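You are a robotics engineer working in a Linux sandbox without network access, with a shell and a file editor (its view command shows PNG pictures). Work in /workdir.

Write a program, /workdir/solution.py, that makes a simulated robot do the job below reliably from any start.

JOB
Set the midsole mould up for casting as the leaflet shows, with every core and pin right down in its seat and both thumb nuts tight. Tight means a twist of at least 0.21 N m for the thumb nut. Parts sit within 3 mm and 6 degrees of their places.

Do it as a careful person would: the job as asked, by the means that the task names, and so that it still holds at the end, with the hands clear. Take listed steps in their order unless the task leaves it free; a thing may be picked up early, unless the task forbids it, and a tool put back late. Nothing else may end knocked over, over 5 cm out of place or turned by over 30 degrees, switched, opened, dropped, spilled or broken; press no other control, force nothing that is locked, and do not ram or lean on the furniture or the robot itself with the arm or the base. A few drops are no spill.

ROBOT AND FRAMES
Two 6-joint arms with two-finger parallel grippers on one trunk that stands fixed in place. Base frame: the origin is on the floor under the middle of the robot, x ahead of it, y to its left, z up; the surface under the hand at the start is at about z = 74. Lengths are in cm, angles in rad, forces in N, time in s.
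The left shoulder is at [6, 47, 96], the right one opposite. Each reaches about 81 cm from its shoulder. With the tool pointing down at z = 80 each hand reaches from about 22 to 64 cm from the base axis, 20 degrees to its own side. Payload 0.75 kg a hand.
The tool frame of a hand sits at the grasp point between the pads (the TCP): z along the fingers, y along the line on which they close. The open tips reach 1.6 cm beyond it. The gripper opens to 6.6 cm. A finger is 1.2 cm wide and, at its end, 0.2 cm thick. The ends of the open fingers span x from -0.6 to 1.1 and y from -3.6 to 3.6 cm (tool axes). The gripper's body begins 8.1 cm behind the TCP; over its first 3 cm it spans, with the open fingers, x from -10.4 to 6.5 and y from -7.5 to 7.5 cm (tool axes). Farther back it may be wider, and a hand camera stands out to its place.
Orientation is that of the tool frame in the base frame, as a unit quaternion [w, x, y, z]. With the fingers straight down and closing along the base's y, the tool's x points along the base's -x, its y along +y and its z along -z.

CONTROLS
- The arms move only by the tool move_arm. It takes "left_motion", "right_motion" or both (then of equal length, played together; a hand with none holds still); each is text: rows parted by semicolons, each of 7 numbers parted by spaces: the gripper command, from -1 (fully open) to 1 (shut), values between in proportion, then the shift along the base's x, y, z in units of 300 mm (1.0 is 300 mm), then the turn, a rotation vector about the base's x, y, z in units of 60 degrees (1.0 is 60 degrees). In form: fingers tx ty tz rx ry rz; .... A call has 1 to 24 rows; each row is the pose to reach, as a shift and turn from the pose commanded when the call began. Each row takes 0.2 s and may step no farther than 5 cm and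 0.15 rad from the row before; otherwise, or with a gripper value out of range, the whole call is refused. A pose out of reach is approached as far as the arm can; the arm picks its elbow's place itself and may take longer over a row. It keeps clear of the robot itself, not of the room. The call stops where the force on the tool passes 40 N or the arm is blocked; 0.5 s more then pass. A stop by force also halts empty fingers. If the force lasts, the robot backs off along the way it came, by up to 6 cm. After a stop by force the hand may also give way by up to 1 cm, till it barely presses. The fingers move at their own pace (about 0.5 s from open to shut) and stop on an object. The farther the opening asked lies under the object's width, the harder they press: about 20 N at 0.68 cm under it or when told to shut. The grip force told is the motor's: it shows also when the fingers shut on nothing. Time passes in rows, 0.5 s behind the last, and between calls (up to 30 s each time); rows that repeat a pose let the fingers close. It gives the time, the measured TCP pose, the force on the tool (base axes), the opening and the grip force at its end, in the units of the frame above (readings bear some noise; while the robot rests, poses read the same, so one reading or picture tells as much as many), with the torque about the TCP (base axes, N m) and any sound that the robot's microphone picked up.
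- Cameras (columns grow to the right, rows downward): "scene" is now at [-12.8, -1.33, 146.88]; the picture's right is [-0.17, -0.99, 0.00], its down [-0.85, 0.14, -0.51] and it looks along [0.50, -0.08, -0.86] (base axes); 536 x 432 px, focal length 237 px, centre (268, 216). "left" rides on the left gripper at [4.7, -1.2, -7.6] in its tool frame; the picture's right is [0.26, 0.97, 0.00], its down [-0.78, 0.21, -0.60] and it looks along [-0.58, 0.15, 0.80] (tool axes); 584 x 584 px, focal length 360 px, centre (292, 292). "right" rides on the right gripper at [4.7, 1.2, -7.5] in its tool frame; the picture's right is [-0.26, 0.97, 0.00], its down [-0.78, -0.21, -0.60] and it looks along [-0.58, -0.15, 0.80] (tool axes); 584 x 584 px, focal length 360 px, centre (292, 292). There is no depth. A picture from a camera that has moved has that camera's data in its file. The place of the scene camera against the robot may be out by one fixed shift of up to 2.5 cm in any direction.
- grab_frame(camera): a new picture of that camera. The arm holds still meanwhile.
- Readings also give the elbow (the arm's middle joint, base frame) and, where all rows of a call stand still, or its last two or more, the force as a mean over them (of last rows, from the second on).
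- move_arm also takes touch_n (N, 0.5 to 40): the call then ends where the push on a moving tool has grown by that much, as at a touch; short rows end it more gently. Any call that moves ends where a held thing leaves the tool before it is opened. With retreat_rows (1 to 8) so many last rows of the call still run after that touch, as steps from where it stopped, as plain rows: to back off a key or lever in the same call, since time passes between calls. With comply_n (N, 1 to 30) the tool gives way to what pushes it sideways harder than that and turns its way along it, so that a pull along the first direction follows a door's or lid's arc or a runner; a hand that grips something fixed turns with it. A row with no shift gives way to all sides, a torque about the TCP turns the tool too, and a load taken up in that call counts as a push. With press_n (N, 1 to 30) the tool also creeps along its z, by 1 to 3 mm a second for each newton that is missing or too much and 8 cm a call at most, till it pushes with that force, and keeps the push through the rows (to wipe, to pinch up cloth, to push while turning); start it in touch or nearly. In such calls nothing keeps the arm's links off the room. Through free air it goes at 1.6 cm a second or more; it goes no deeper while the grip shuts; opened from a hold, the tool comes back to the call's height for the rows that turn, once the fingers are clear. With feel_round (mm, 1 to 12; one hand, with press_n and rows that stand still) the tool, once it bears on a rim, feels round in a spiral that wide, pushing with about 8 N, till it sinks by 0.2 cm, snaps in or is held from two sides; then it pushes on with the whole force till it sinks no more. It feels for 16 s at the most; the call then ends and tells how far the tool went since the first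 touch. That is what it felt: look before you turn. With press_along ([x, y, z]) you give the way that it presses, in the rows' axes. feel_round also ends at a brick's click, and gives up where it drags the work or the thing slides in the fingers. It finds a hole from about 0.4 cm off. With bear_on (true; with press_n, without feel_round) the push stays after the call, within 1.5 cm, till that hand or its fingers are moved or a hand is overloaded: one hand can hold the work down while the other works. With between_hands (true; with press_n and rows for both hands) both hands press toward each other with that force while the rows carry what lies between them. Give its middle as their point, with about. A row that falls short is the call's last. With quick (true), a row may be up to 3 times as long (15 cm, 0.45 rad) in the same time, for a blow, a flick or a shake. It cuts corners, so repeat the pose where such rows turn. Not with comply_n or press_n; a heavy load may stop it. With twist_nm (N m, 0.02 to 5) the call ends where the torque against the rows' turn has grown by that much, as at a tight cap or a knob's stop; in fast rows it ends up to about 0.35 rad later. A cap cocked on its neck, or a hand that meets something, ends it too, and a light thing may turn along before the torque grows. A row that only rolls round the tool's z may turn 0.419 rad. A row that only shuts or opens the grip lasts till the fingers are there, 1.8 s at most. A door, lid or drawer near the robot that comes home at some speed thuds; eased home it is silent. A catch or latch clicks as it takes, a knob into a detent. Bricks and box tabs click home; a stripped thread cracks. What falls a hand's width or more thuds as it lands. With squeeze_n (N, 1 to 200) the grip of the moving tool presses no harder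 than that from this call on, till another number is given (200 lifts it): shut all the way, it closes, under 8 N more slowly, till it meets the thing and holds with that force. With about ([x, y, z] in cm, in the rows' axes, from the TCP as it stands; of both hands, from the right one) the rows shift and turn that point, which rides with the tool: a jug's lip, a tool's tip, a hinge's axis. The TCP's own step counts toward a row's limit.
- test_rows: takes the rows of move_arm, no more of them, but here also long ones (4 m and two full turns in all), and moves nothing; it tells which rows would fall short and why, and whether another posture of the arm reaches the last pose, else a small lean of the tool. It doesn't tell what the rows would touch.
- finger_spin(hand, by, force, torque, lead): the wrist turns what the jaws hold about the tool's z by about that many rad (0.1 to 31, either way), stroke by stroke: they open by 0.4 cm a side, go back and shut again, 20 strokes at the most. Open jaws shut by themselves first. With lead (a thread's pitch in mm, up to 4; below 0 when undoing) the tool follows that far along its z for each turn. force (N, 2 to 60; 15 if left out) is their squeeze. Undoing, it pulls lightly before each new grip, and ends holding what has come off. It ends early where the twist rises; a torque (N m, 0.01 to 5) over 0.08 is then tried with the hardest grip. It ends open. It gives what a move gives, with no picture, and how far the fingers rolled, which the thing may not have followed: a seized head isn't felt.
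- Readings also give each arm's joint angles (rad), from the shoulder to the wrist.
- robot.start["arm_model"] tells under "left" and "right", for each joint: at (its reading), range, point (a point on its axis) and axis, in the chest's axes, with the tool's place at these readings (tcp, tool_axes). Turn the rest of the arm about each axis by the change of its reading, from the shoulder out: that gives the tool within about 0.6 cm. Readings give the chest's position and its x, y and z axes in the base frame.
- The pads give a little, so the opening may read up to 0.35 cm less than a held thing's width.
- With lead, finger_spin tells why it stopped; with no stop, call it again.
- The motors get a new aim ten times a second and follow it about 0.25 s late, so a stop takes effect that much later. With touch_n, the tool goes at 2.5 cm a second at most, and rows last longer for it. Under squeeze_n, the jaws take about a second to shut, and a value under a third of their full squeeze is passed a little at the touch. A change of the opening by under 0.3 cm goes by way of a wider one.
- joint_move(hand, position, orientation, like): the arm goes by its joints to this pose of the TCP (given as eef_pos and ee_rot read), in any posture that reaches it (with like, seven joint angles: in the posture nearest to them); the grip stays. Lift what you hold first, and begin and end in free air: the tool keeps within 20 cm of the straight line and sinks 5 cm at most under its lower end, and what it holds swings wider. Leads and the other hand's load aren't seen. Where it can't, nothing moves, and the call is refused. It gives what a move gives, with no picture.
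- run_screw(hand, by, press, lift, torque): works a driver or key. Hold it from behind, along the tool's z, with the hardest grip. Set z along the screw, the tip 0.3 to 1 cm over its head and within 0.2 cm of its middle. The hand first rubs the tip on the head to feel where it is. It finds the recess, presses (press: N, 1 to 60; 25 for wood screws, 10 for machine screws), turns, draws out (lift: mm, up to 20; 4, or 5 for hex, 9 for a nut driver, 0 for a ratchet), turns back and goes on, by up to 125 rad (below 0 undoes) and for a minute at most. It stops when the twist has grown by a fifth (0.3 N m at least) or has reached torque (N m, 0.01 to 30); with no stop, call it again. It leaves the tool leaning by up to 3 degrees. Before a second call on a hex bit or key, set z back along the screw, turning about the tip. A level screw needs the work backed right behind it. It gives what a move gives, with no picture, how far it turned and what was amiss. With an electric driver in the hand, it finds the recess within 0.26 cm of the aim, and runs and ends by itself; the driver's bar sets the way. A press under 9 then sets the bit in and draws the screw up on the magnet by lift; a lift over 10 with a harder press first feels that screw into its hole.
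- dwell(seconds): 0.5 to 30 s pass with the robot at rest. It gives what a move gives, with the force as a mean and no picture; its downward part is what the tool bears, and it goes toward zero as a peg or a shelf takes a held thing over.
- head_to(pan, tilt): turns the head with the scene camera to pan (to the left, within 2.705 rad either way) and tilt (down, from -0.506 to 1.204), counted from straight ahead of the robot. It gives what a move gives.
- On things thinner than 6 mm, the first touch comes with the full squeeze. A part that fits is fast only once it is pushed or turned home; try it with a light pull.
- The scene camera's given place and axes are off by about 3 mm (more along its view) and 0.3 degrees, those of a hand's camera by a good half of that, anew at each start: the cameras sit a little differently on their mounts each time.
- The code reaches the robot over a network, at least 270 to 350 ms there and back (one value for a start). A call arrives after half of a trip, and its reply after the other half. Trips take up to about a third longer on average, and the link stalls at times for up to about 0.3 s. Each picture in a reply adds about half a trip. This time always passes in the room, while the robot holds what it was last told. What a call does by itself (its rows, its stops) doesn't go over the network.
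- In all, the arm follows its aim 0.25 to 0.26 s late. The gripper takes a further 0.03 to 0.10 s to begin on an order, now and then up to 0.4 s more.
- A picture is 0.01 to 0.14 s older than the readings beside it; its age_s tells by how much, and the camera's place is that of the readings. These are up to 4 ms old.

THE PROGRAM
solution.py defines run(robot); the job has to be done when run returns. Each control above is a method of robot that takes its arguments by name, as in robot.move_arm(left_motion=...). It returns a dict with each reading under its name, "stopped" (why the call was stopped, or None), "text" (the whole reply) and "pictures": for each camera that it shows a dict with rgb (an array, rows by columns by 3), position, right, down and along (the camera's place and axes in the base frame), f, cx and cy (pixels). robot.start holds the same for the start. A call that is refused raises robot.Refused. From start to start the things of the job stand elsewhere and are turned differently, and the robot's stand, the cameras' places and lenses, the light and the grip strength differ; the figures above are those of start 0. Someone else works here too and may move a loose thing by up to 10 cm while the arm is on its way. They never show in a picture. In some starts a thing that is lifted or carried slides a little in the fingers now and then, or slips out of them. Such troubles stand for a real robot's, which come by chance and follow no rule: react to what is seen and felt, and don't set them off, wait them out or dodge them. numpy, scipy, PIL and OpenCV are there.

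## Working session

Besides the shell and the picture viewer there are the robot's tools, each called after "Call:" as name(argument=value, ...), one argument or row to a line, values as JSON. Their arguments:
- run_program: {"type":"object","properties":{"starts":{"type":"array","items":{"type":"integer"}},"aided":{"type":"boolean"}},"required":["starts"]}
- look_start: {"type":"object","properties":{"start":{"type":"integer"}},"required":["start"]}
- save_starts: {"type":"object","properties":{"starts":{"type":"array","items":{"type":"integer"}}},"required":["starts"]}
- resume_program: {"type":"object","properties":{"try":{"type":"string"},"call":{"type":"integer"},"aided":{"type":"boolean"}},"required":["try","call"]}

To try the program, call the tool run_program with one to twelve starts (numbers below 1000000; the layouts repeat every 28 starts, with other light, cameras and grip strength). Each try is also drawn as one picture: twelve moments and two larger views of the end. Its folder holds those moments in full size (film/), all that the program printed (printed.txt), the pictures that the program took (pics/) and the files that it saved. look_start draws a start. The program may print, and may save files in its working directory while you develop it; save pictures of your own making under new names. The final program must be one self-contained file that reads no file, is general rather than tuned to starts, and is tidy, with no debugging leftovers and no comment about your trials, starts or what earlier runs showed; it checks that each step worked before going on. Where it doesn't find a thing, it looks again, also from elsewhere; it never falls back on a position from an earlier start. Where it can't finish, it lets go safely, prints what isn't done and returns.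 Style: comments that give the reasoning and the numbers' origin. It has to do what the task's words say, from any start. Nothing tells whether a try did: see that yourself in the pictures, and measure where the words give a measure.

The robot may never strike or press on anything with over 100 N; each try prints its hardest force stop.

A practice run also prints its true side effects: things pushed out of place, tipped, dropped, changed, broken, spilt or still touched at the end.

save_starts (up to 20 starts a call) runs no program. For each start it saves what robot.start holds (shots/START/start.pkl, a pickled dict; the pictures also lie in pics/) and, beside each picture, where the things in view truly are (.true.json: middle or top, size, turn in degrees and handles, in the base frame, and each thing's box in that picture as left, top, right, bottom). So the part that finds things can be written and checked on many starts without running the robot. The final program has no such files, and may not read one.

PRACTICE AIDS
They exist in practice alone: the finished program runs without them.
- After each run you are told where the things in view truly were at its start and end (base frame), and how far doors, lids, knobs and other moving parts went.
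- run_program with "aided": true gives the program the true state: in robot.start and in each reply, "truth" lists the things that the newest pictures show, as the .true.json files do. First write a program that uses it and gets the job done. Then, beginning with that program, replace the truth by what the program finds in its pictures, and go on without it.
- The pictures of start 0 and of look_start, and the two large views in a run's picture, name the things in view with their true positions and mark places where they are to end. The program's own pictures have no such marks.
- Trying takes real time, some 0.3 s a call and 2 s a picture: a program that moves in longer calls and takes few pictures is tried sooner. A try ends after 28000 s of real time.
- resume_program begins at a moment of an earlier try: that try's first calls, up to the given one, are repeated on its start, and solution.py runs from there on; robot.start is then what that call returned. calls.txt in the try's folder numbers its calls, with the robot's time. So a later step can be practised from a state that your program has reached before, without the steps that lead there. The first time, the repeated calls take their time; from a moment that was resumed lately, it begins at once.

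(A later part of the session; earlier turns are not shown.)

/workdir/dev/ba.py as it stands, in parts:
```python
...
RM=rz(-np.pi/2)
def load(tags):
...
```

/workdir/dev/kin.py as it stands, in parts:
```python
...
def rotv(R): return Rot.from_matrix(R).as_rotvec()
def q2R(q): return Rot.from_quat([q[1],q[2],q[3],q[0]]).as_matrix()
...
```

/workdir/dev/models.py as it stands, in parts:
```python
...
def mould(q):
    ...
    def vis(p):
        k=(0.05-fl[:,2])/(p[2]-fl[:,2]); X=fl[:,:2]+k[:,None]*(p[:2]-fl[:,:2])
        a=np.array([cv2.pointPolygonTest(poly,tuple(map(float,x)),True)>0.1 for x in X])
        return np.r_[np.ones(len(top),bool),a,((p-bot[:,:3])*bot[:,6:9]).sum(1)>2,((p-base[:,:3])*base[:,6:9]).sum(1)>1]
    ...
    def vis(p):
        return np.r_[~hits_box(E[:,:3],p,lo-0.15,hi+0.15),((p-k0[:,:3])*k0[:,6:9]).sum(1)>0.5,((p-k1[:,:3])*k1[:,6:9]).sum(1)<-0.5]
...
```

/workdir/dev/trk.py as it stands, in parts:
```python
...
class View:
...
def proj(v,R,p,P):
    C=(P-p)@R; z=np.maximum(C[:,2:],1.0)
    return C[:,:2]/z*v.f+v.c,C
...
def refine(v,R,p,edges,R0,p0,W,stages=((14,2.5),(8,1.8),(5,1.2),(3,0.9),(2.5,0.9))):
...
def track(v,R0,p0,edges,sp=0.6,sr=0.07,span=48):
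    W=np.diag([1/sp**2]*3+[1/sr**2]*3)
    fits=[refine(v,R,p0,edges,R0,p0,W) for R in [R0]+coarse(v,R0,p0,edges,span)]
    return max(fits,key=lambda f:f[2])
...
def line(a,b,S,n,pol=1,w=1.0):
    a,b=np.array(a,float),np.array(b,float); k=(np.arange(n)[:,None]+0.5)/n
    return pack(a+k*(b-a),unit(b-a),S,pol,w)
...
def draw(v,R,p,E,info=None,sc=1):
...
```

View /workdir/view/a.png

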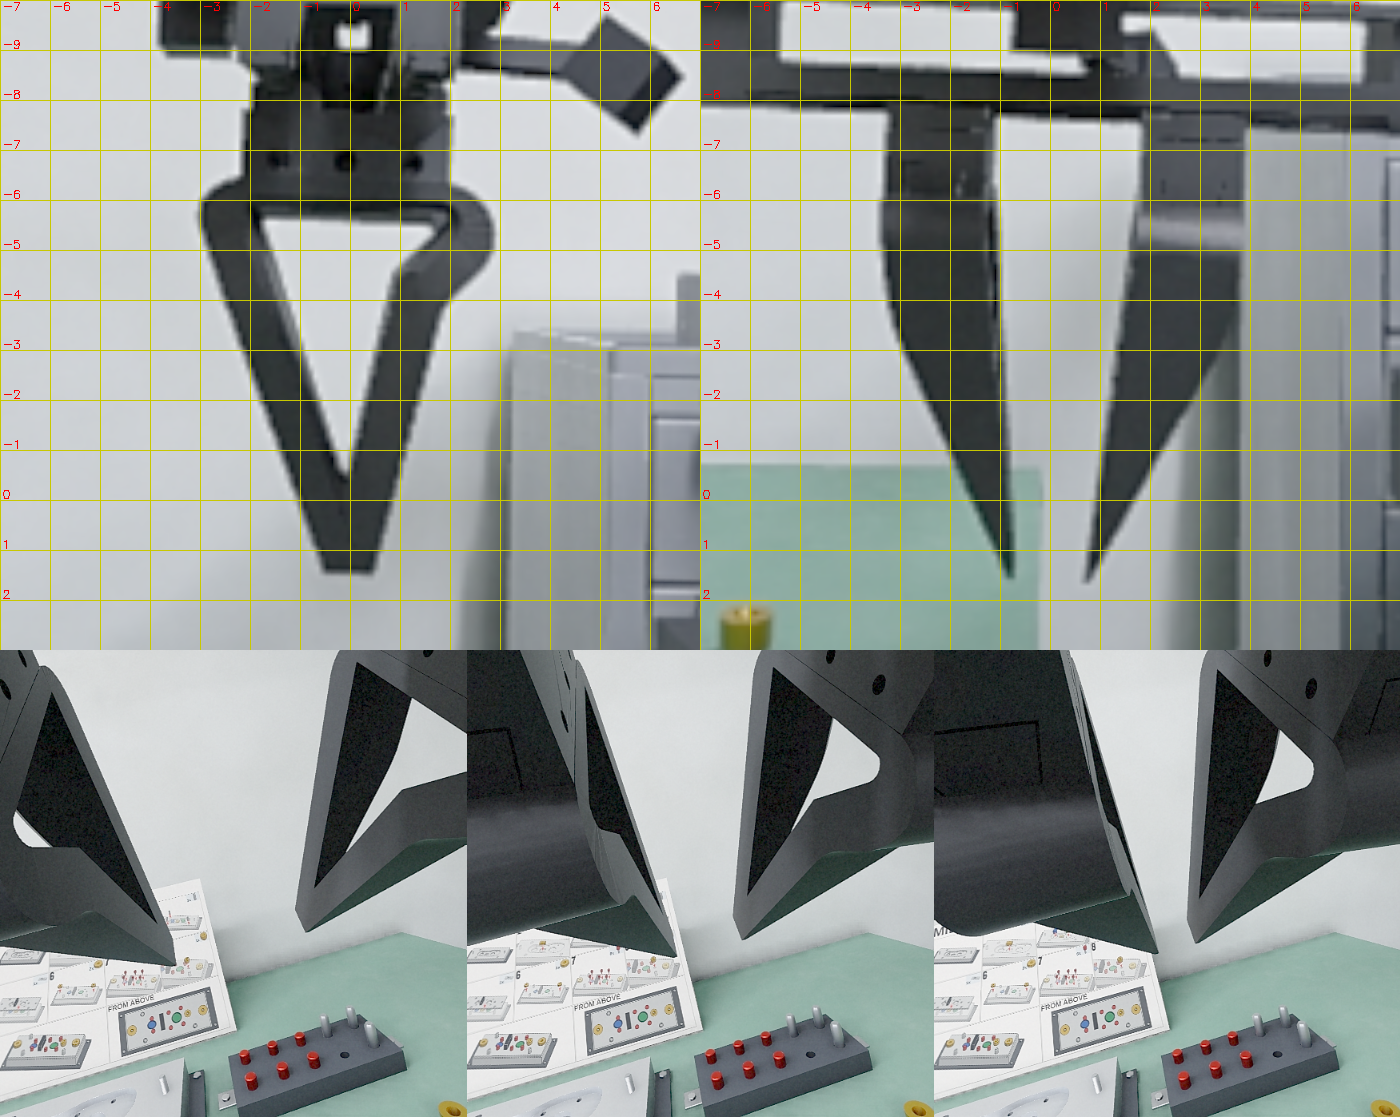

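```bash
cd /workdir/dev; cat > ba3.py <<'E'
from ba import *
np.set_printoptions(precision=3,suppress=True,linewidth=200)
def fingers(q,w):
    E=[]
    for s in (-1,1):
        y=lambda d:s*(w/2+d)
        a0=[q['xa'],y(q['ya']),1.6]; a1=[q['xa1'],y(q['ya1']),-3.0]
        b0=[q['xb'],y(q['yb']),1.6]; b1=[q['xb1'],y(q['yb1']),-1.5]
        E+=[line(a0,a1,[-1,-s,0],24),line(b0,b1,[1,s,0],24),line([q['xa']+0.1,y(q['yt']),q['zt']],[q['xb']-0.1,y(q['yt']),q['zt']],[0,-s,1],8)]
    return np.vstack(E)
q=dict(xa=-0.5,ya=0,xa1=-2.0,ya1=0.4,xb=0.5,yb=0.2,xb1=1.25,yb1=1.5,yt=0.0,zt=1.6)
D=[]
def add(pic,o,s,key):
    v=View(pic); v.hid[:]=0; Rt=q2R(o[s+'_ee_rot']); pt=np.array(o[s+'_eef_pos'])
    D.append(dict(v=v,R0=Rt.T@v.R,p0=Rt.T@(v.p-pt),w=o[s+'_width'],key=key,s=s))
for s in range(28):
    o=pickle.load(open(f'../shots/{s}/start.pkl','rb'))
    for side in('left','right'): add(o['pictures'][side],o,side,s)
for run in sorted(glob.glob('/workdir/runs/007_*')):
    for e in pickle.load(open(run+'/log.pkl','rb'))[1:]:
        if e['kind']=='pic' and e['tag']=='fingers' and e['out'][e['side']+'_width']>3: add(e['pic'],e['out'],e['side'],run[-7:])
for s in('left','right'):
    P=np.array([d['p0'] for d in D if d['s']==s]); R=np.array([d['R0'] for d in D if d['s']==s]); print(s,P.mean(0),P.std(0),'\n',R.mean(0).T,R.std(0).max())
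W=np.diag([1/0.17**2]*3+[1/0.003**2]*3)
for d in D:
    E=fingers(q,d['w']); d['R'],d['p'],d['inl'],d['fr'],d['I']=refine(d['v'],d['R0'],d['p0'],lambda p:E,d['R0'],d['p0'],W,((30,3),(20,2.5),(14,2),(8,1.5)))
free=[k for k in q if k not in('zt',)]
for it in range(10):
    A=np.eye(len(free))*20; b=np.zeros(len(free)); reach=10 if it<4 else 3
    for d in D:
        E=fingers(q,d['w']); v=d['v']
        d['R'],d['p'],d['inl'],d['fr'],I=refine(v,d['R'],d['p'],lambda p:E,d['R0'],d['p0'],W,((reach,1.0),(reach,1.0))); d['I']=I
        dE=np.array([(fingers({**q,k:q[k]+0.01},d['w'])[:,:3]-E[:,:3])/0.01 for k in free])
        i=np.nonzero(I['ok'])[0]; u,C=proj(v,d['R'],d['p'],E[i,:3]); r=((I['m']-u)*I['n']).sum(1); Jp=jac(v,d['R'],d['p'],E[i,:3],C,I['n'])
        Jq=np.einsum('kni,ni->nk',dE[:,i],-Jp[:,:3]); w=I['w']/(1+(r/(reach/2))**2)
        Hp=Jp.T@(Jp*w[:,None])+W; X=Jq.T@(Jp*w[:,None]); e=np.r_[d['p']-d['p0'],rotv(d['R']@d['R0'].T)]
        A+=Jq.T@(Jq*w[:,None])-X@np.linalg.solve(Hp,X.T); b+=Jq.T@(w*r)-X@np.linalg.solve(Hp,Jp.T@(w*r)-W@e)
    for k,x in zip(free,np.linalg.solve(A,b)): q[k]+=x
print({k:round(float(x),3) for k,x in q.items()}); print(np.array([d['fr'] for d in D]).round(2))
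dp=np.array([d['p']-d['p0'] for d in D]); print(dp[:56].mean(0),dp[:56].std(0))
for d in D[56:]: print(d['key'],d['s'],d['w'],d['R0'].T@(d['p']-d['p0']),round(d['fr'],2))
ims=[draw(d['v'],d['R'],d['p'],fingers(q,d['w']),d['I']) for d in (D[0],D[9],D[-1])]
cv2.imwrite('/workdir/view/a.png',np.hstack(ims))
E
python3 ba3.py
```

```text
left [ 4.724 -1.235 -7.584] [0.064 0.059 0.024] 
 [[ 0.256  0.967  0.   ]
 [-0.776  0.206 -0.596]
 [-0.576  0.153  0.803]] 0.0012551188666990523
right [ 4.712  1.249 -7.618] [0.033 0.028 0.016] 
 [[-0.256  0.967 -0.   ]
 [-0.776 -0.206 -0.596]
 [-0.577 -0.153  0.803]] 0.0010976849151592533
{'xa': -0.157, 'ya': 0.021, 'xa1': -1.8, 'ya1': 0.473, 'xb': 0.809, 'yb': 0.315, 'xb1': 1.449, 'yb1': 1.604, 'yt': 0.022, 'zt': 1.6}
[1.   0.97 1.   0.97 1.   0.97 0.98 0.96 0.98 0.92 1.   0.99 0.99 1.   1.   0.95 1.   0.98 0.97 0.99 1.   0.96 0.99 0.97 1.   0.94 1.   0.98 0.97 0.94 1.   0.96 0.96 0.96 1.   0.97 1.   0.95 0.99
 0.99 0.97 0.95 1.   0.94 0.99 0.92 1.   0.95 0.98 0.94 0.97 0.93 0.98 0.93 1.   0.93 1.   0.99 1.   1.   1.   1.   1.   1.   1.   0.99 1.   1.   0.98 0.99 1.   1.   1.   1.  ]
[-0.012 -0.006  0.01 ] [0.159 0.116 0.158]
_start0 left 6.59 [-0.064 -0.033  0.015] 1.0
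_start0 left 4.6 [-0.056 -0.06   0.   ] 0.99
_start0 left 3.31 [-0.042 -0.017 -0.098] 1.0
_start0 right 6.59 [ 0.168 -0.091 -0.077] 1.0
_start0 right 4.6 [ 0.173 -0.085 -0.121] 1.0
_start0 right 3.31 [ 0.193 -0.096 -0.203] 1.0
start11 left 6.6 [-0.026 -0.096 -0.069] 1.0
start11 left 4.59 [-0.023 -0.094 -0.088] 1.0
start11 left 3.3 [-0.021 -0.089 -0.155] 1.0
start11 right 6.6 [ 0.099 -0.039 -0.199] 0.99
start11 right 4.59 [ 0.089 -0.044 -0.193] 1.0
start11 right 3.3 [ 0.068 -0.023 -0.234] 1.0
_start4 left 6.6 [ 0.048 -0.018  0.195] 0.98
_start4 left 4.6 [ 0.075 -0.002  0.13 ] 0.99
_start4 left 3.3 [0.066 0.026 0.138] 1.0
_start4 right 6.6 [-0.12   0.033  0.193] 1.0
_start4 right 4.6 [-0.109  0.033  0.158] 1.0
_start4 right 3.3 [-0.117  0.052  0.116] 1.0
```

View /workdir/view/a.png

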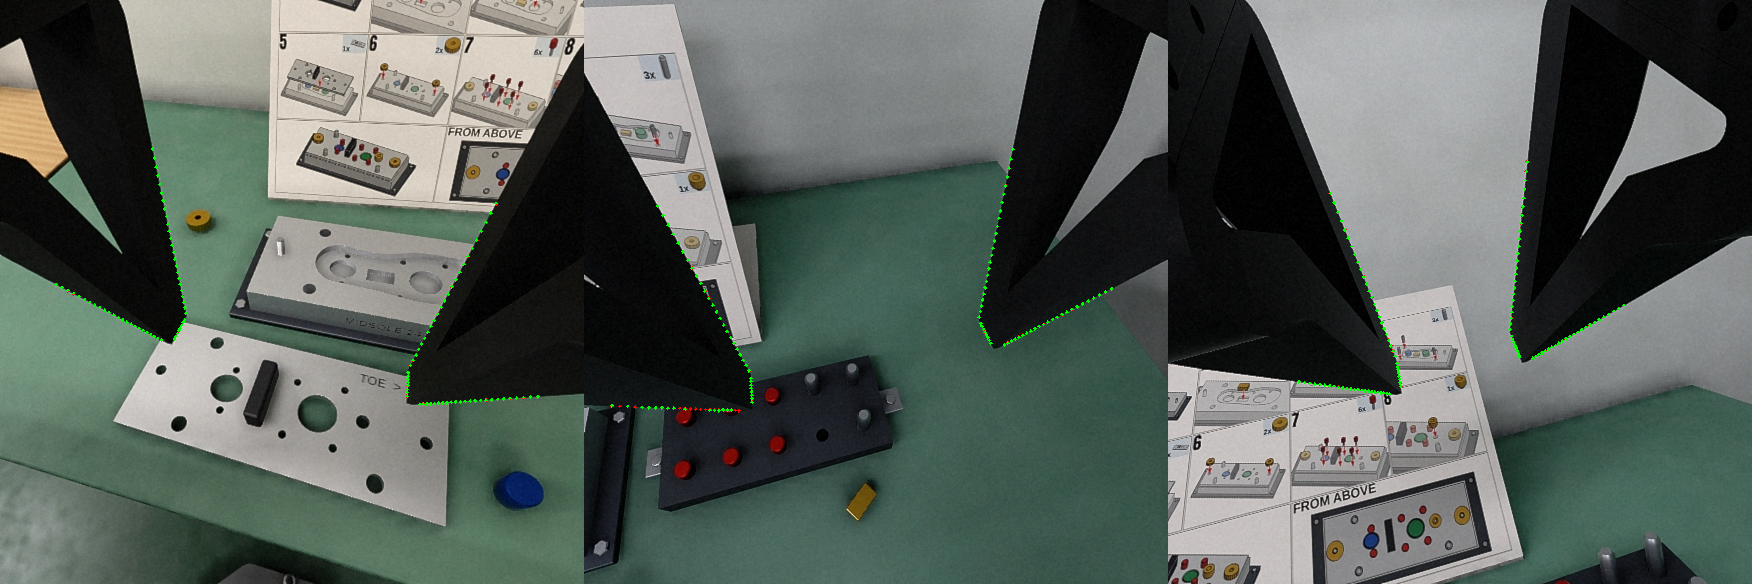

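```bash
cd /workdir/dev
cat > er3.py <<'E'
from ba import *
np.set_printoptions(precision=2,suppress=True,linewidth=200)
q=json.load(open('mould.json')); E,vis=mould(q); M=np.array([49,-7,77.8])
for run in ('006_start0','006_start1'):
    log=pickle.load(open(f'../runs/{run}/log.pkl','rb')); print(run); rows=[]
    for e in log[1:]:
        if e['kind']!='pic': continue
        v=View(e['pic']); R,p,inl,fr,I=track(v,RM.T@v.R,RM.T@(v.p-M),lambda p:E[vis(p)])
        Rw=RM@R; pw=RM@p+M; dR=Rw@v.R.T; pt=v.p+v.R@[0,-0.6,10.4]
        rows.append(np.r_[(pw+dR@(pt-v.p)-pt)*10,rotv(dR)*1000]); e['r']=rows[-1]
    m=np.mean(rows,0); print('mean',m)
    for k in range(6): print(k,' | '.join(str((rows[4*k+i]-m).round(1)) for i in range(4)))
E
python3 er3.py
```

```text
006_start0
mean [ 5.32 -5.08 -0.99 -4.46 40.75 21.83]
0 [ 0.2 -0.4  0.1 -1.7  1.2 -0.1] | [ 0.1 -0.  -0.1  0.2 -0.2  0.2] | [-0.2  0.3  0.   0.7 -0.3 -0.4] | [-0.  -0.1 -0.1 -0.1  0.  -0.4]
1 [-0.2  0.1  0.1  0.7 -0.4 -0.2] | [-0.   0.  -0.   1.  -0.4 -0.1] | [ 0.2  0.1 -0.1 -0.2 -0.2  0.3] | [-0.1  0.2  0.   0.  -0.2  0.5]
2 [ 0.1 -0.1  0.5  0.7  2.3 -0.8] | [ 0.  -0.1  0.1 -0.1  0.8 -0.3] | [ 0.2 -0.5 -0.3 -1.6 -0.5  1.1] | [ 0.   0.1 -0.1  0.4 -0.5  0.5]
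3 [-0.1  0.6  0.9  3.6 -0.9  3.2] | [-0.3  0.1 -0.1  0.4 -0.4  0.3] | [ 0.  -0.5 -0.8 -4.   1.1 -4. ] | [ 0.1  0.1  0.  -0.3  0.3 -0.3]
4 [-0.4  0.4  1.   3.4  4.   1. ] | [-0.1  0.3 -0.   0.3 -0.5  0.2] | [ 0.5 -0.4 -0.7 -3.7 -2.3 -1.3] | [ 0.  -0.2 -0.1  0.3 -0.7  0.4]
5 [ 0.2  0.1  0.2 -0.4 -0.8 -0.5] | [-0.   0.1 -0.1  0.4 -0.7  0.5] | [ 0.1 -0.1 -0.2  0.  -0.3 -0.1] | [-0.2 -0.  -0.1 -0.  -0.5  0.1]
006_start1
mean [ 8.97 -4.08 -3.12 -3.04 41.82 -0.64]
0 [ 0.1  0.1  0.5 -1.4  1.2  0.1] | [-0.2 -0.   0.  -0.4 -0.1  0.1] | [ 0.   0.1 -0.1 -0.4 -0.2 -0.9] | [-0.2 -0.1  0.1  0.2 -0.6  0.1]
1 [-0.1  0.1  0.1  0.5 -0.6 -0.3] | [-0.1  0.1 -0.1  0.9 -0.4 -0.1] | [ 0.  -0.1 -0.1  0.6  0.2 -0. ] | [-0.1 -0.  -0.1 -0.1  0.4 -0.3]
2 [-0.3  0.   0.3 -0.   1.1 -0.4] | [-0.   0.1 -0.2  0.2 -0.   0.2] | [ 0.3 -0.  -0.3 -0.3  0.2  1.4] | [ 0.2 -0.1 -0.2 -0.   0.1  0. ]
3 [-0.1  0.6  0.5  2.5  0.8  3.6] | [ 0.2 -0.1  0.1  0.2 -0.8  0.2] | [ 0.2 -0.6 -0.1 -2.6 -1.1 -3.8] | [-0.1 -0.2  0.1  0.2 -0.1  0. ]
4 [-0.4  0.3  0.4  1.2  2.   0.1] | [-0.3  0.1  0.3  0.3 -0.4  0.2] | [ 0.7 -0.2 -0.6 -1.  -1.1 -0.2] | [ 0.1 -0.1 -0.2  0.1 -0.5  0.2]
5 [ 0.1 -0.3 -0.  -0.3 -0.  -0.2] | [-0.  -0.2 -0.2 -0.1  0.1 -0.1] | [ 0.1  0.2 -0.  -0.   0.7  0.1] | [ 0.   0.1 -0.1 -0.1 -0.9  0. ]
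```

```bash
mkdir -p /workdir/src; cd /workdir
cat > src/00_head.py <<'E'
"""Sets the midsole mould up for casting, in the order of its leaflet.

Lengths are in cm and angles in rad. A pose is a 4 x 4 matrix; a twist is a shift and a rotation vector.
"""
import cv2
import numpy as np
from scipy.interpolate import CubicSpline
from scipy.spatial import ConvexHull
from scipy.spatial.transform import Rotation


# ---------------------------------------------------------------- poses

UP = np.array([0.0, 0.0, 1.0])


def unit(v):
    v = np.asarray(v, float)
    return v / np.maximum(np.linalg.norm(v, axis=-1, keepdims=True), 1e-9)


def rotm(vector):
    return cv2.Rodrigues(np.array(vector, float))[0]


def rotv(matrix):
    return Rotation.from_matrix(matrix).as_rotvec()


def wrap(angle, period=2 * np.pi):
    return (angle + period / 2) % period - period / 2


def pose(place=(0, 0, 0), rotation=np.eye(3)):
    T = np.eye(4)
    T[:3, :3], T[:3, 3] = rotation, place
    return T


def upright(place, yaw=0.0):
    return pose(place, rotm(UP * yaw))


def inv(T):
    return pose(-T[:3, :3].T @ T[:3, 3], T[:3, :3].T)


def apply(T, points):
    return np.asarray(points, float) @ T[:3, :3].T + T[:3, 3]


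def raised(T, height):
    return pose(UP * height) @ T


def twist(x):
    return pose(x[:3], rotm(x[3:]))


def untwist(T):
    return np.r_[T[:3, 3], rotv(T[:3, :3])]


def adjoint(T):
    """Turns a small twist in T's own frame into the same twist in the frame that T is given in."""
    R = T[:3, :3]
    return np.block([[R, np.cross(T[:3, 3], R.T).T], [np.zeros((3, 3)), R]])


def between(A, B, share):
    turn = rotv(B[:3, :3] @ A[:3, :3].T)
    return pose(A[:3, 3] + share * (B[:3, 3] - A[:3, 3]), rotm(share * turn) @ A[:3, :3])


def yaw_of(T):
    return np.arctan2(T[1, 0], T[0, 0])


def lean_of(T):
    return np.arccos(np.clip(T[2, 2], -1, 1))


def spread(*deviations):
    return np.diag(np.square(np.array(deviations, float)))
E
cat > src/10_solids.py <<'E'


# ---------------------------------------------------------------- solids and their edges

class Solid:
    """A convex body. It serves as an obstacle, as a thing that hides others and as an outline to look for."""

    def __init__(self, points, planes=None):
        self.points = np.asarray(points, float)
        if planes is None:
            planes = np.unique(ConvexHull(self.points).equations.round(4), axis=0)
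        self.planes = planes
        self.middle = (self.points.min(0) + self.points.max(0)) / 2
        self.radius = np.linalg.norm(self.points - self.middle, axis=1).max()

    def at(self, T):
        normals = self.planes[:, :3] @ T[:3, :3].T
        return Solid(apply(T, self.points), np.c_[normals, self.planes[:, 3] - normals @ T[:3, 3]])

    def gap(self, points):
        """Distance to the surface: below 0 inside, and somewhat too small off the corners."""
        return (points @ self.planes[:, :3].T + self.planes[:, 3]).max(-1)

    def hit(self, eye, rays, margin=0.0):
        """At which multiple of each ray from the eye the body begins (infinite where it is missed)."""
        height = self.planes[:, :3] @ eye + self.planes[:, 3] - margin
        slope = rays @ self.planes[:, :3].T
        reach = -height / np.where(np.abs(slope) < 1e-9, 1e-9, slope)
        enter = np.where(slope < 0, reach, 0).max(-1)
        leave = np.where(slope >= 0, reach, np.inf).min(-1)
        return np.where(enter < leave, enter, np.inf)

    def hides(self, points, eye, margin=0.0):
        return self.hit(eye, points - eye, margin) < 1

    def outline(self, eye, colour, step=0.12, weight=1.0, either=False):
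        """The silhouette from the eye, as edges. The colour is stronger inside it."""
        ahead = unit(self.middle - eye)
        across = unit(np.cross(ahead, [0.31, 0.57, 0.13]))
        rays = self.points - eye
        flat = rays @ np.c_[across, np.cross(ahead, across)] / (rays @ ahead)[:, None]
        order = cv2.convexHull(flat.astype(np.float32), returnPoints=False)[:, 0]
        order = np.r_[order, order[0]]
        run = np.r_[0, np.cumsum(np.linalg.norm(np.diff(flat[order], axis=0), axis=1))]
        marks = np.arange(0, run[-1], step / np.linalg.norm(self.middle - eye))
        side = np.searchsorted(run, marks, side="right") - 1
        start, along = self.points[order[side]], np.diff(self.points[order], axis=0)[side]
        points = start + along * ((marks - run[side]) / np.diff(run)[side])[:, None]
        return edges(points, unit(along), unit(self.middle - points), colour, weight, either)


def box(x, y, z):
    return Solid([(a, b, c) for a in x for b in y for c in z])


def lathe(profile, oval=1.0, sides=48):
    """A round body from (radius, height) pairs; oval is its width as a share of its length."""
    angle = np.arange(sides) * 2 * np.pi / sides
    return Solid(np.vstack([np.c_[r * np.cos(angle), oval * r * np.sin(angle), np.full(sides, z)]
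                            for r, z in profile]))


# Mixes of red, green and blue that set each thing off. All are linear, so blur doesn't shift an edge. The bench is
# green, so grey leans on red; the green core is set off by having far less red than the bench has.
GREY = np.array([0.6, 0.1, 0.3])
RED = np.array([1.0, -0.7, -0.3])
YELLOW = np.array([0.9, 0.1, -1.0])
BLUE = np.array([-0.3, -0.7, 1.0])
GREEN = np.array([-1.5, 1.0, 0.0])


def edges(points, along, toward, colour=GREY, weight=1.0, either=False):
    """A table of edge points: place (0:3), direction (3:6), the side on which the colour is stronger (6:9), that
    colour (9:12), weight (12), and whether either side may be the stronger one (13)."""
    count = len(points)
    columns = [np.broadcast_to(np.asarray(c, float), (count, 3)) for c in (points, along, toward, colour)]
    return np.column_stack(columns + [np.full(count, weight), np.full(count, float(either))])


def ring(x, y, z, a, b=None, count=16, outward=1, **style):
    b = a if b is None else b
    angle = np.arange(count) * 2 * np.pi / count
    cos, sin, zero = np.cos(angle), np.sin(angle), np.zeros(count)
    return edges(np.c_[x + a * cos, y + b * sin, z + zero], unit(np.c_[-a * sin, b * cos, zero]),
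                 outward * unit(np.c_[b * cos, a * sin, zero]), **style)


def line(start, end, toward, count, **style):
    start, end = np.array(start, float), np.array(end, float)
    share = (np.arange(count)[:, None] + 0.5) / count
    return edges(start + share * (end - start), unit(end - start), toward, **style)


def frame(x, y, z, step, outward=1, **style):
    """The edges of a level rectangle."""
    nx, ny = (max(2, round((side[1] - side[0]) / step)) for side in (x, y))
    return np.vstack([line((x[0], y[k], z), (x[1], y[k], z), (0, sign * outward, 0), nx, **style)
                      for k, sign in ((0, -1), (1, 1))] +
                     [line((x[k], y[0], z), (x[k], y[1], z), (sign * outward, 0, 0), ny, **style)
                      for k, sign in ((0, -1), (1, 1))])


def facing(table, eye, least):
    """The edges whose stronger side lies toward the eye (least above 0) or away from it (below 0)."""
    toward = ((eye - table[:, :3]) * table[:, 6:9]).sum(1)
    return table[toward > least if least > 0 else toward < least]


def unhidden(table, eye, solids, margin=0.1):
    for solid in solids:
        table = table[~solid.hides(table[:, :3], eye, margin)]
    return table


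def edges_at(T, table):
    moved = table.copy()
    moved[:, :3] = apply(T, table[:, :3])
    moved[:, 3:6], moved[:, 6:9] = table[:, 3:6] @ T[:3, :3].T, table[:, 6:9] @ T[:3, :3].T
    return moved
E
cat > src/30_vision.py <<'E'


# ---------------------------------------------------------------- fitting shapes to pictures

class Fit:
    """A shape's pose as found in a picture: its covariance (a twist in its own frame), how many edge points were
    matched, and which share that is of those in sight."""

    def __init__(self, T, cov=None, count=0.0, share=0.0, info=None):
        self.T, self.cov, self.count, self.share, self.info = T, cov, count, share, info


class View:
    """One picture, with the pose of its camera (x to the right, y down, z ahead)."""

    CELL = 3                # px; coarseness of the map of what stands in the way
    NARROW = ((4, 1.0), (2.5, 0.9), (2.5, 0.9))          # rounds of (search reach, blur), px
    WIDE = ((14, 2.5), (8, 1.8), (5, 1.2)) + NARROW[1:]

    def __init__(self, picture):
        self.rgb = picture["rgb"].astype(np.float32)
        self.f = picture["f"]
        self.centre = np.array([picture["cx"], picture["cy"]]) - 0.5
        self.size = np.array(self.rgb.shape[1::-1])
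        axes = np.array([picture["right"], picture["down"], picture["along"]]).T
        self.camera = pose(picture["position"], Rotation.from_matrix(axes).as_matrix())
        self.blurs = {}
        u, v = np.meshgrid(*(np.arange(1, n + 1, self.CELL) for n in self.size))
        self.cells = self.rays(np.dstack([u, v]))
        self.hand = np.full(u.shape, 1e3, np.float32)
        self.depth = self.hand

    def rays(self, pixels):
        flat = (pixels - self.centre) / self.f
        return np.concatenate([flat, np.ones(flat.shape[:-1] + (1,))], -1)

    def pixels(self, points):
        """Where points given in the camera's frame show."""
        return points[..., :2] / np.maximum(points[..., 2:], 0.5) * self.f + self.centre

    def project(self, points):
        return self.pixels(apply(inv(self.camera), points))

    def on_level(self, pixels, height):
        rays = self.rays(np.asarray(pixels, float)) @ self.camera[:3, :3].T
        return self.camera[:3, 3] + rays * (height - self.camera[2, 3]) / np.minimum(rays[..., 2:], -1e-3)

    def inside(self, pixels, border=4):
        return ((pixels > border) & (pixels < self.size - 1 - border)).all(-1)

    def depth_of(self, solids):
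        """The depth at which the solids begin, cell by cell and widened by one cell."""
        depth = np.full(self.hand.shape, 1e3, np.float32)
        for solid in solids:
            solid = solid.at(inv(self.camera))
            window = np.s_[:, :]
            if solid.points[:, 2].max() < 0.5:
                continue
            if solid.points[:, 2].min() > 0.5:
                cells = self.pixels(solid.points) / self.CELL
                low, high = np.maximum(cells.min(0), 0).astype(int), np.maximum(cells.max(0) + 2, 0).astype(int)
                window = np.s_[low[1]:high[1], low[0]:high[0]]
            if depth[window].size:
                depth[window] = np.minimum(depth[window], solid.hit(np.zeros(3), self.cells[window]))
        return cv2.erode(depth, np.ones((3, 3)))

    def blocked_by(self, solids):
        """Names what may stand in front of the shapes looked for next, besides the hand."""
        self.depth = np.minimum(self.hand, self.depth_of(solids))

    def in_sight(self, pixels, depth):
        cell = np.clip(pixels / self.CELL, 0, np.array(self.depth.shape[::-1]) - 1).astype(int)
        return self.depth[cell[..., 1], cell[..., 0]] > depth - 0.1

    def blurred(self, sigma):
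        if sigma not in self.blurs:
            self.blurs[sigma] = cv2.GaussianBlur(self.rgb, (0, 0), sigma)
        return self.blurs[sigma]

    def colours(self, pixels, sigma):
        return cv2.remap(self.blurred(sigma), pixels.astype(np.float32), None, cv2.INTER_LINEAR,
                         borderMode=cv2.BORDER_REPLICATE)

    def lay(self, M, table):
        """Pixels, unit normals (toward the stronger side) and depths of the edges of a shape at M in the camera."""
        points = apply(M, table[:, :3])
        pixels = self.pixels(points)
        along, toward = (self.pixels(points + 0.01 * table[:, k:k + 3] @ M[:3, :3].T) - pixels for k in (3, 6))
        normals = unit(np.c_[-along[:, 1], along[:, 0]])
        return pixels, normals * np.sign((toward * normals).sum(1))[:, None], points[:, 2]

    def seek(self, table, pixels, normals, depth, reach, sigma):
        """Searches across each edge for a step of its colour. Gives the step's distance and a weight."""
        pitch = max(0.5, sigma / 2)
        count = int(reach / pitch) + 2
        offsets = np.arange(-count, count + 1) * pitch
        track = pixels[:, None] + offsets[:, None] * normals[:, None]
        beside = 1.5 * max(sigma, 1) * np.c_[-normals[:, 1], normals[:, 0]][:, None]
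        rgb = sum(self.colours(track + k * beside, sigma) for k in (-1, 0, 1)) / 3
        level = np.einsum("nkc,nc->nk", rgb, table[:, 9:12])
        rise = (level[:, 2:] - level[:, :-2]) * (sigma + 0.6) / (2 * pitch)
        rise = np.where(table[:, 13:] > 0, np.abs(rise), rise)
        # A step counts against the brightness around it, so that dim pictures do as well as bright ones.
        contrast = rise / (rgb[:, 1:-1].mean(-1) + 25)
        peak = np.zeros(rise.shape, bool)
        peak[:, 1:-1] = (rise[:, 1:-1] >= rise[:, :-2]) & (rise[:, 1:-1] > rise[:, 2:])
        contrast = np.maximum(contrast, 0) * (peak & self.in_sight(track[:, 1:-1], depth[:, None]))
        offsets = offsets[1:-1]
        liking = contrast / (contrast + 0.06) * np.exp(-0.5 * (offsets / (0.8 * reach)) ** 2)
        rows, best = np.arange(len(table)), np.clip(liking.argmax(1), 1, len(offsets) - 2)
        before, top, after = (rise[rows, best + k] for k in (-1, 0, 1))
        fraction = np.clip(0.5 * (before - after) / np.minimum(before - 2 * top + after, -1e-6), -0.5, 0.5)
        # Grain alone makes contrasts of about 0.008.
        return offsets[best] + pitch * fraction, np.clip((contrast[rows, best] - 0.008) / 0.05, 0, 1)

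    def fit(self, shape, expected, cov, start=None, rounds=WIDE):
        """Moves a shape until its edges lie on the picture's. shape(eye) gives its edges as seen from a place in
        its own frame; expected and cov say what is known of its pose beforehand."""
        T, prior = expected if start is None else start, np.linalg.inv(cov)
        for reach, sigma in rounds:
            M = inv(self.camera) @ T
            table = shape(inv(M)[:3, 3])
            pixels, normals, depth = self.lay(M, table)
            seen = (depth > 2) & self.inside(pixels) & self.in_sight(pixels, depth)
            if seen.sum() < 10:
                return Fit(T, cov)
            table, pixels, normals, depth = table[seen], pixels[seen], normals[seen], depth[seen]
            offset, strength = self.seek(table, pixels, normals, depth, reach, sigma)
            found, strength = pixels + offset[:, None] * normals, strength * table[:, 12]
            scale = max(0.7, reach / 4)
            for _ in range(5):
                M = inv(self.camera) @ T
                points = apply(M, table[:, :3])
                miss = ((found - self.pixels(points)) * normals).sum(1)
                slope = np.c_[normals, -(normals * points[:, :2]).sum(1) / points[:, 2]] * self.f / points[:, 2:]
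                slope = slope @ M[:3, :3]
                jacobian = np.c_[slope, np.cross(table[:, :3], slope)]
                # Neighbouring points err alike, so each counts as if it were twice as noisy as the scale.
                weight = strength / (1 + (miss / scale) ** 2) ** 2 / (2 * scale) ** 2
                info = jacobian.T @ (jacobian * weight[:, None])
                pull = jacobian.T @ (weight * miss) - prior @ untwist(inv(expected) @ T)
                T = T @ twist(np.linalg.solve(info + prior, pull))
        count = (strength * (np.abs(miss) < 1.3)).sum()
        return Fit(T, np.linalg.inv(info + prior), count, count / table[:, 12].sum(), info)

    def match(self, table, poses, sigma, tilted=True):
        """How well the edges lie on steps of their colour, for each of many poses."""
        M = inv(self.camera) @ poses
        points = np.einsum("kij,nj->kni", M[:, :3, :3], table[:, :3]) + M[:, None, :3, 3]
        pixels = self.pixels(points)
        along, toward = (self.pixels(points + 0.01 * np.einsum("kij,nj->kni", M[:, :3, :3], table[:, k:k + 3]))
                         - pixels for k in (3, 6))
        normals = unit(np.dstack([-along[..., 1], along[..., 0]]))
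        normals *= np.sign((toward * normals).sum(-1))[..., None] * sigma
        strong, weak = self.colours(pixels + normals, sigma), self.colours(pixels - normals, sigma)
        rise = ((strong - weak) * table[:, 9:12]).sum(-1) / ((strong + weak).mean(-1) / 2 + 25)
        rise = np.where(table[:, 13] > 0, np.abs(rise), rise)
        seen = self.inside(pixels) & self.in_sight(pixels, points[..., 2])
        return (rise / (np.abs(rise) + 0.15) * seen) @ table[:, 12] / table[:, 12].sum()

    def best_of(self, shape, poses, sigma, count, apart):
        """The few poses that match best and are unlike each other, with their scores."""
        poses = np.array(poses)
        table = shape(apply(inv(poses[len(poses) // 2]), self.camera[:3, 3]))
        table = table[::max(1, len(table) // 160)]
        score = np.concatenate([self.match(table, poses[k:k + 1000], sigma) for k in range(0, len(poses), 1000)])
        corners = np.einsum("kij,nj->kni", poses[:, :3, :3], table[::8, :3]) + poses[:, None, :3, 3]
        chosen = []
        for _ in range(count):
            best = score.argmax()
            chosen.append((poses[best], score[best]))
            score = np.where(np.linalg.norm(corners - corners[best], axis=-1).max(1) < apart, -1, score)
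        return chosen

    def find(self, shape, expected, cov, swing):
        """As fit, for a shape that may show up to swing (rad) away from where it is expected."""
        steps = np.arange(-swing, swing + 1e-6, 0.012)
        turns = [(a, b, c) for a in steps for b in steps for c in steps[::3] if abs(c) < 0.08]
        poses = np.tile(np.eye(4), (len(turns), 1, 1))
        poses[:, :3, :3] = Rotation.from_rotvec(turns).as_matrix()
        poses = self.camera @ poses @ inv(self.camera) @ expected
        starts = [expected] + [T for T, _ in self.best_of(shape, poses, 3.0, 5, 1.0)]
        return max((self.fit(shape, expected, cov, start) for start in starts), key=lambda fit: fit.count)

    def doubt(self, T, shift, turn):
        """The covariance that a shape at T seems to have if the camera's pose is off by this much."""
        A = adjoint(inv(T) @ self.camera)
        return A @ spread(shift, shift, shift, turn, turn, turn) @ A.T
E
cat > dev/lib.py <<'E'
import glob,pickle,json,sys
_src=''.join(open(f).read() for f in sorted(glob.glob('/workdir/src/*.py')))
open('/tmp/all_src.py','w').write(_src)
exec(compile(_src,'/tmp/all_src.py','exec'))
np.set_printoptions(precision=3,suppress=True,linewidth=200)
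def overlay(v,items,crop=None,sc=2,gamma=0.7):
    """items: (shape,T) ; returns upright BGR"""
    im=cv2.resize(np.uint8(255*(np.clip(v.rgb[...,::-1],0,255)/255)**gamma),None,fx=sc,fy=sc,interpolation=cv2.INTER_CUBIC); allp=[]
    for shape,T in items:
        M=inv(v.camera)@T; t=shape(inv(M)[:3,3]); px,n,d=v.lay(M,t); ok=(d>2)&v.inside(px)&v.in_sight(px,d)
        if ok.sum()==0: continue
        off,w=v.seek(t[ok],px[ok],n[ok],d[ok],2.5,0.9); allp.append(px[ok])
        for u,o,ww in zip(px[ok],off,w): cv2.circle(im,tuple(((u+0.5)*sc*4-2).astype(int)),4,(0,255,0) if abs(o)<1.3 and ww>0.3 else (255,0,255),-1,shift=2)
    if crop and allp:
        c=(np.vstack(allp).min(0)+np.vstack(allp).max(0))/2*sc; im=cv2.getRectSubPix(im,(crop,crop),tuple(map(float,c)))
    return im[::-1,::-1].copy()
def sheet(ims,cols,out='/workdir/view/a.png'):
    ims=list(ims)
    while len(ims)%cols: ims.append(0*ims[0])
    cv2.imwrite(out,np.vstack([np.hstack(ims[i:i+cols]) for i in range(0,len(ims),cols)]))
E
python3 - <<'E'
import sys; sys.path.insert(0,'/workdir/dev')
import json, numpy as np
from models import *
q=json.load(open('/workdir/dev/mould.json')); print(np.round(outline(q),2).tolist())
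import cv2,pickle
log=pickle.load(open('/workdir/runs/007_start11/log.pkl','rb')); P=[e['pic']['rgb'][::-1,::-1,::-1] for e in log if e['kind']=='pic' and e['tag']=='rack']
l2=pickle.load(open('/workdir/runs/007_start0/log.pkl','rb')); P2=[e['pic']['rgb'][::-1,::-1,::-1] for e in l2 if e['kind']=='pic' and e['tag']=='rack']
g=lambda im:np.uint8(255*(im/255)**0.6)
a=cv2.resize(g(P[3][270:560,130:584]),None,fx=2,fy=2,interpolation=cv2.INTER_CUBIC)
b=cv2.resize(g(P[4][270:560,130:584]),None,fx=2,fy=2,interpolation=cv2.INTER_CUBIC)
cv2.imwrite('/workdir/view/a.png',np.hstack([a,b]))
E
```

```text
[[-7.99, -0.01], [-7.51, 1.47], [-6.44, 2.3], [-5.21, 1.96], [-3.01, 1.78], [-1.01, 2.19], [0.46, 2.67], [2.3, 2.91], [4.49, 2.73], [6.31, 2.43], [7.68, 1.95], [7.98, 0.3], [7.56, -1.23], [6.54, -2.4], [4.99, -2.9], [3.0, -3.13], [1.0, -3.04], [-1.5, -2.73], [-4.0, -2.56], [-5.81, -2.47], [-7.35, -1.72]]
```

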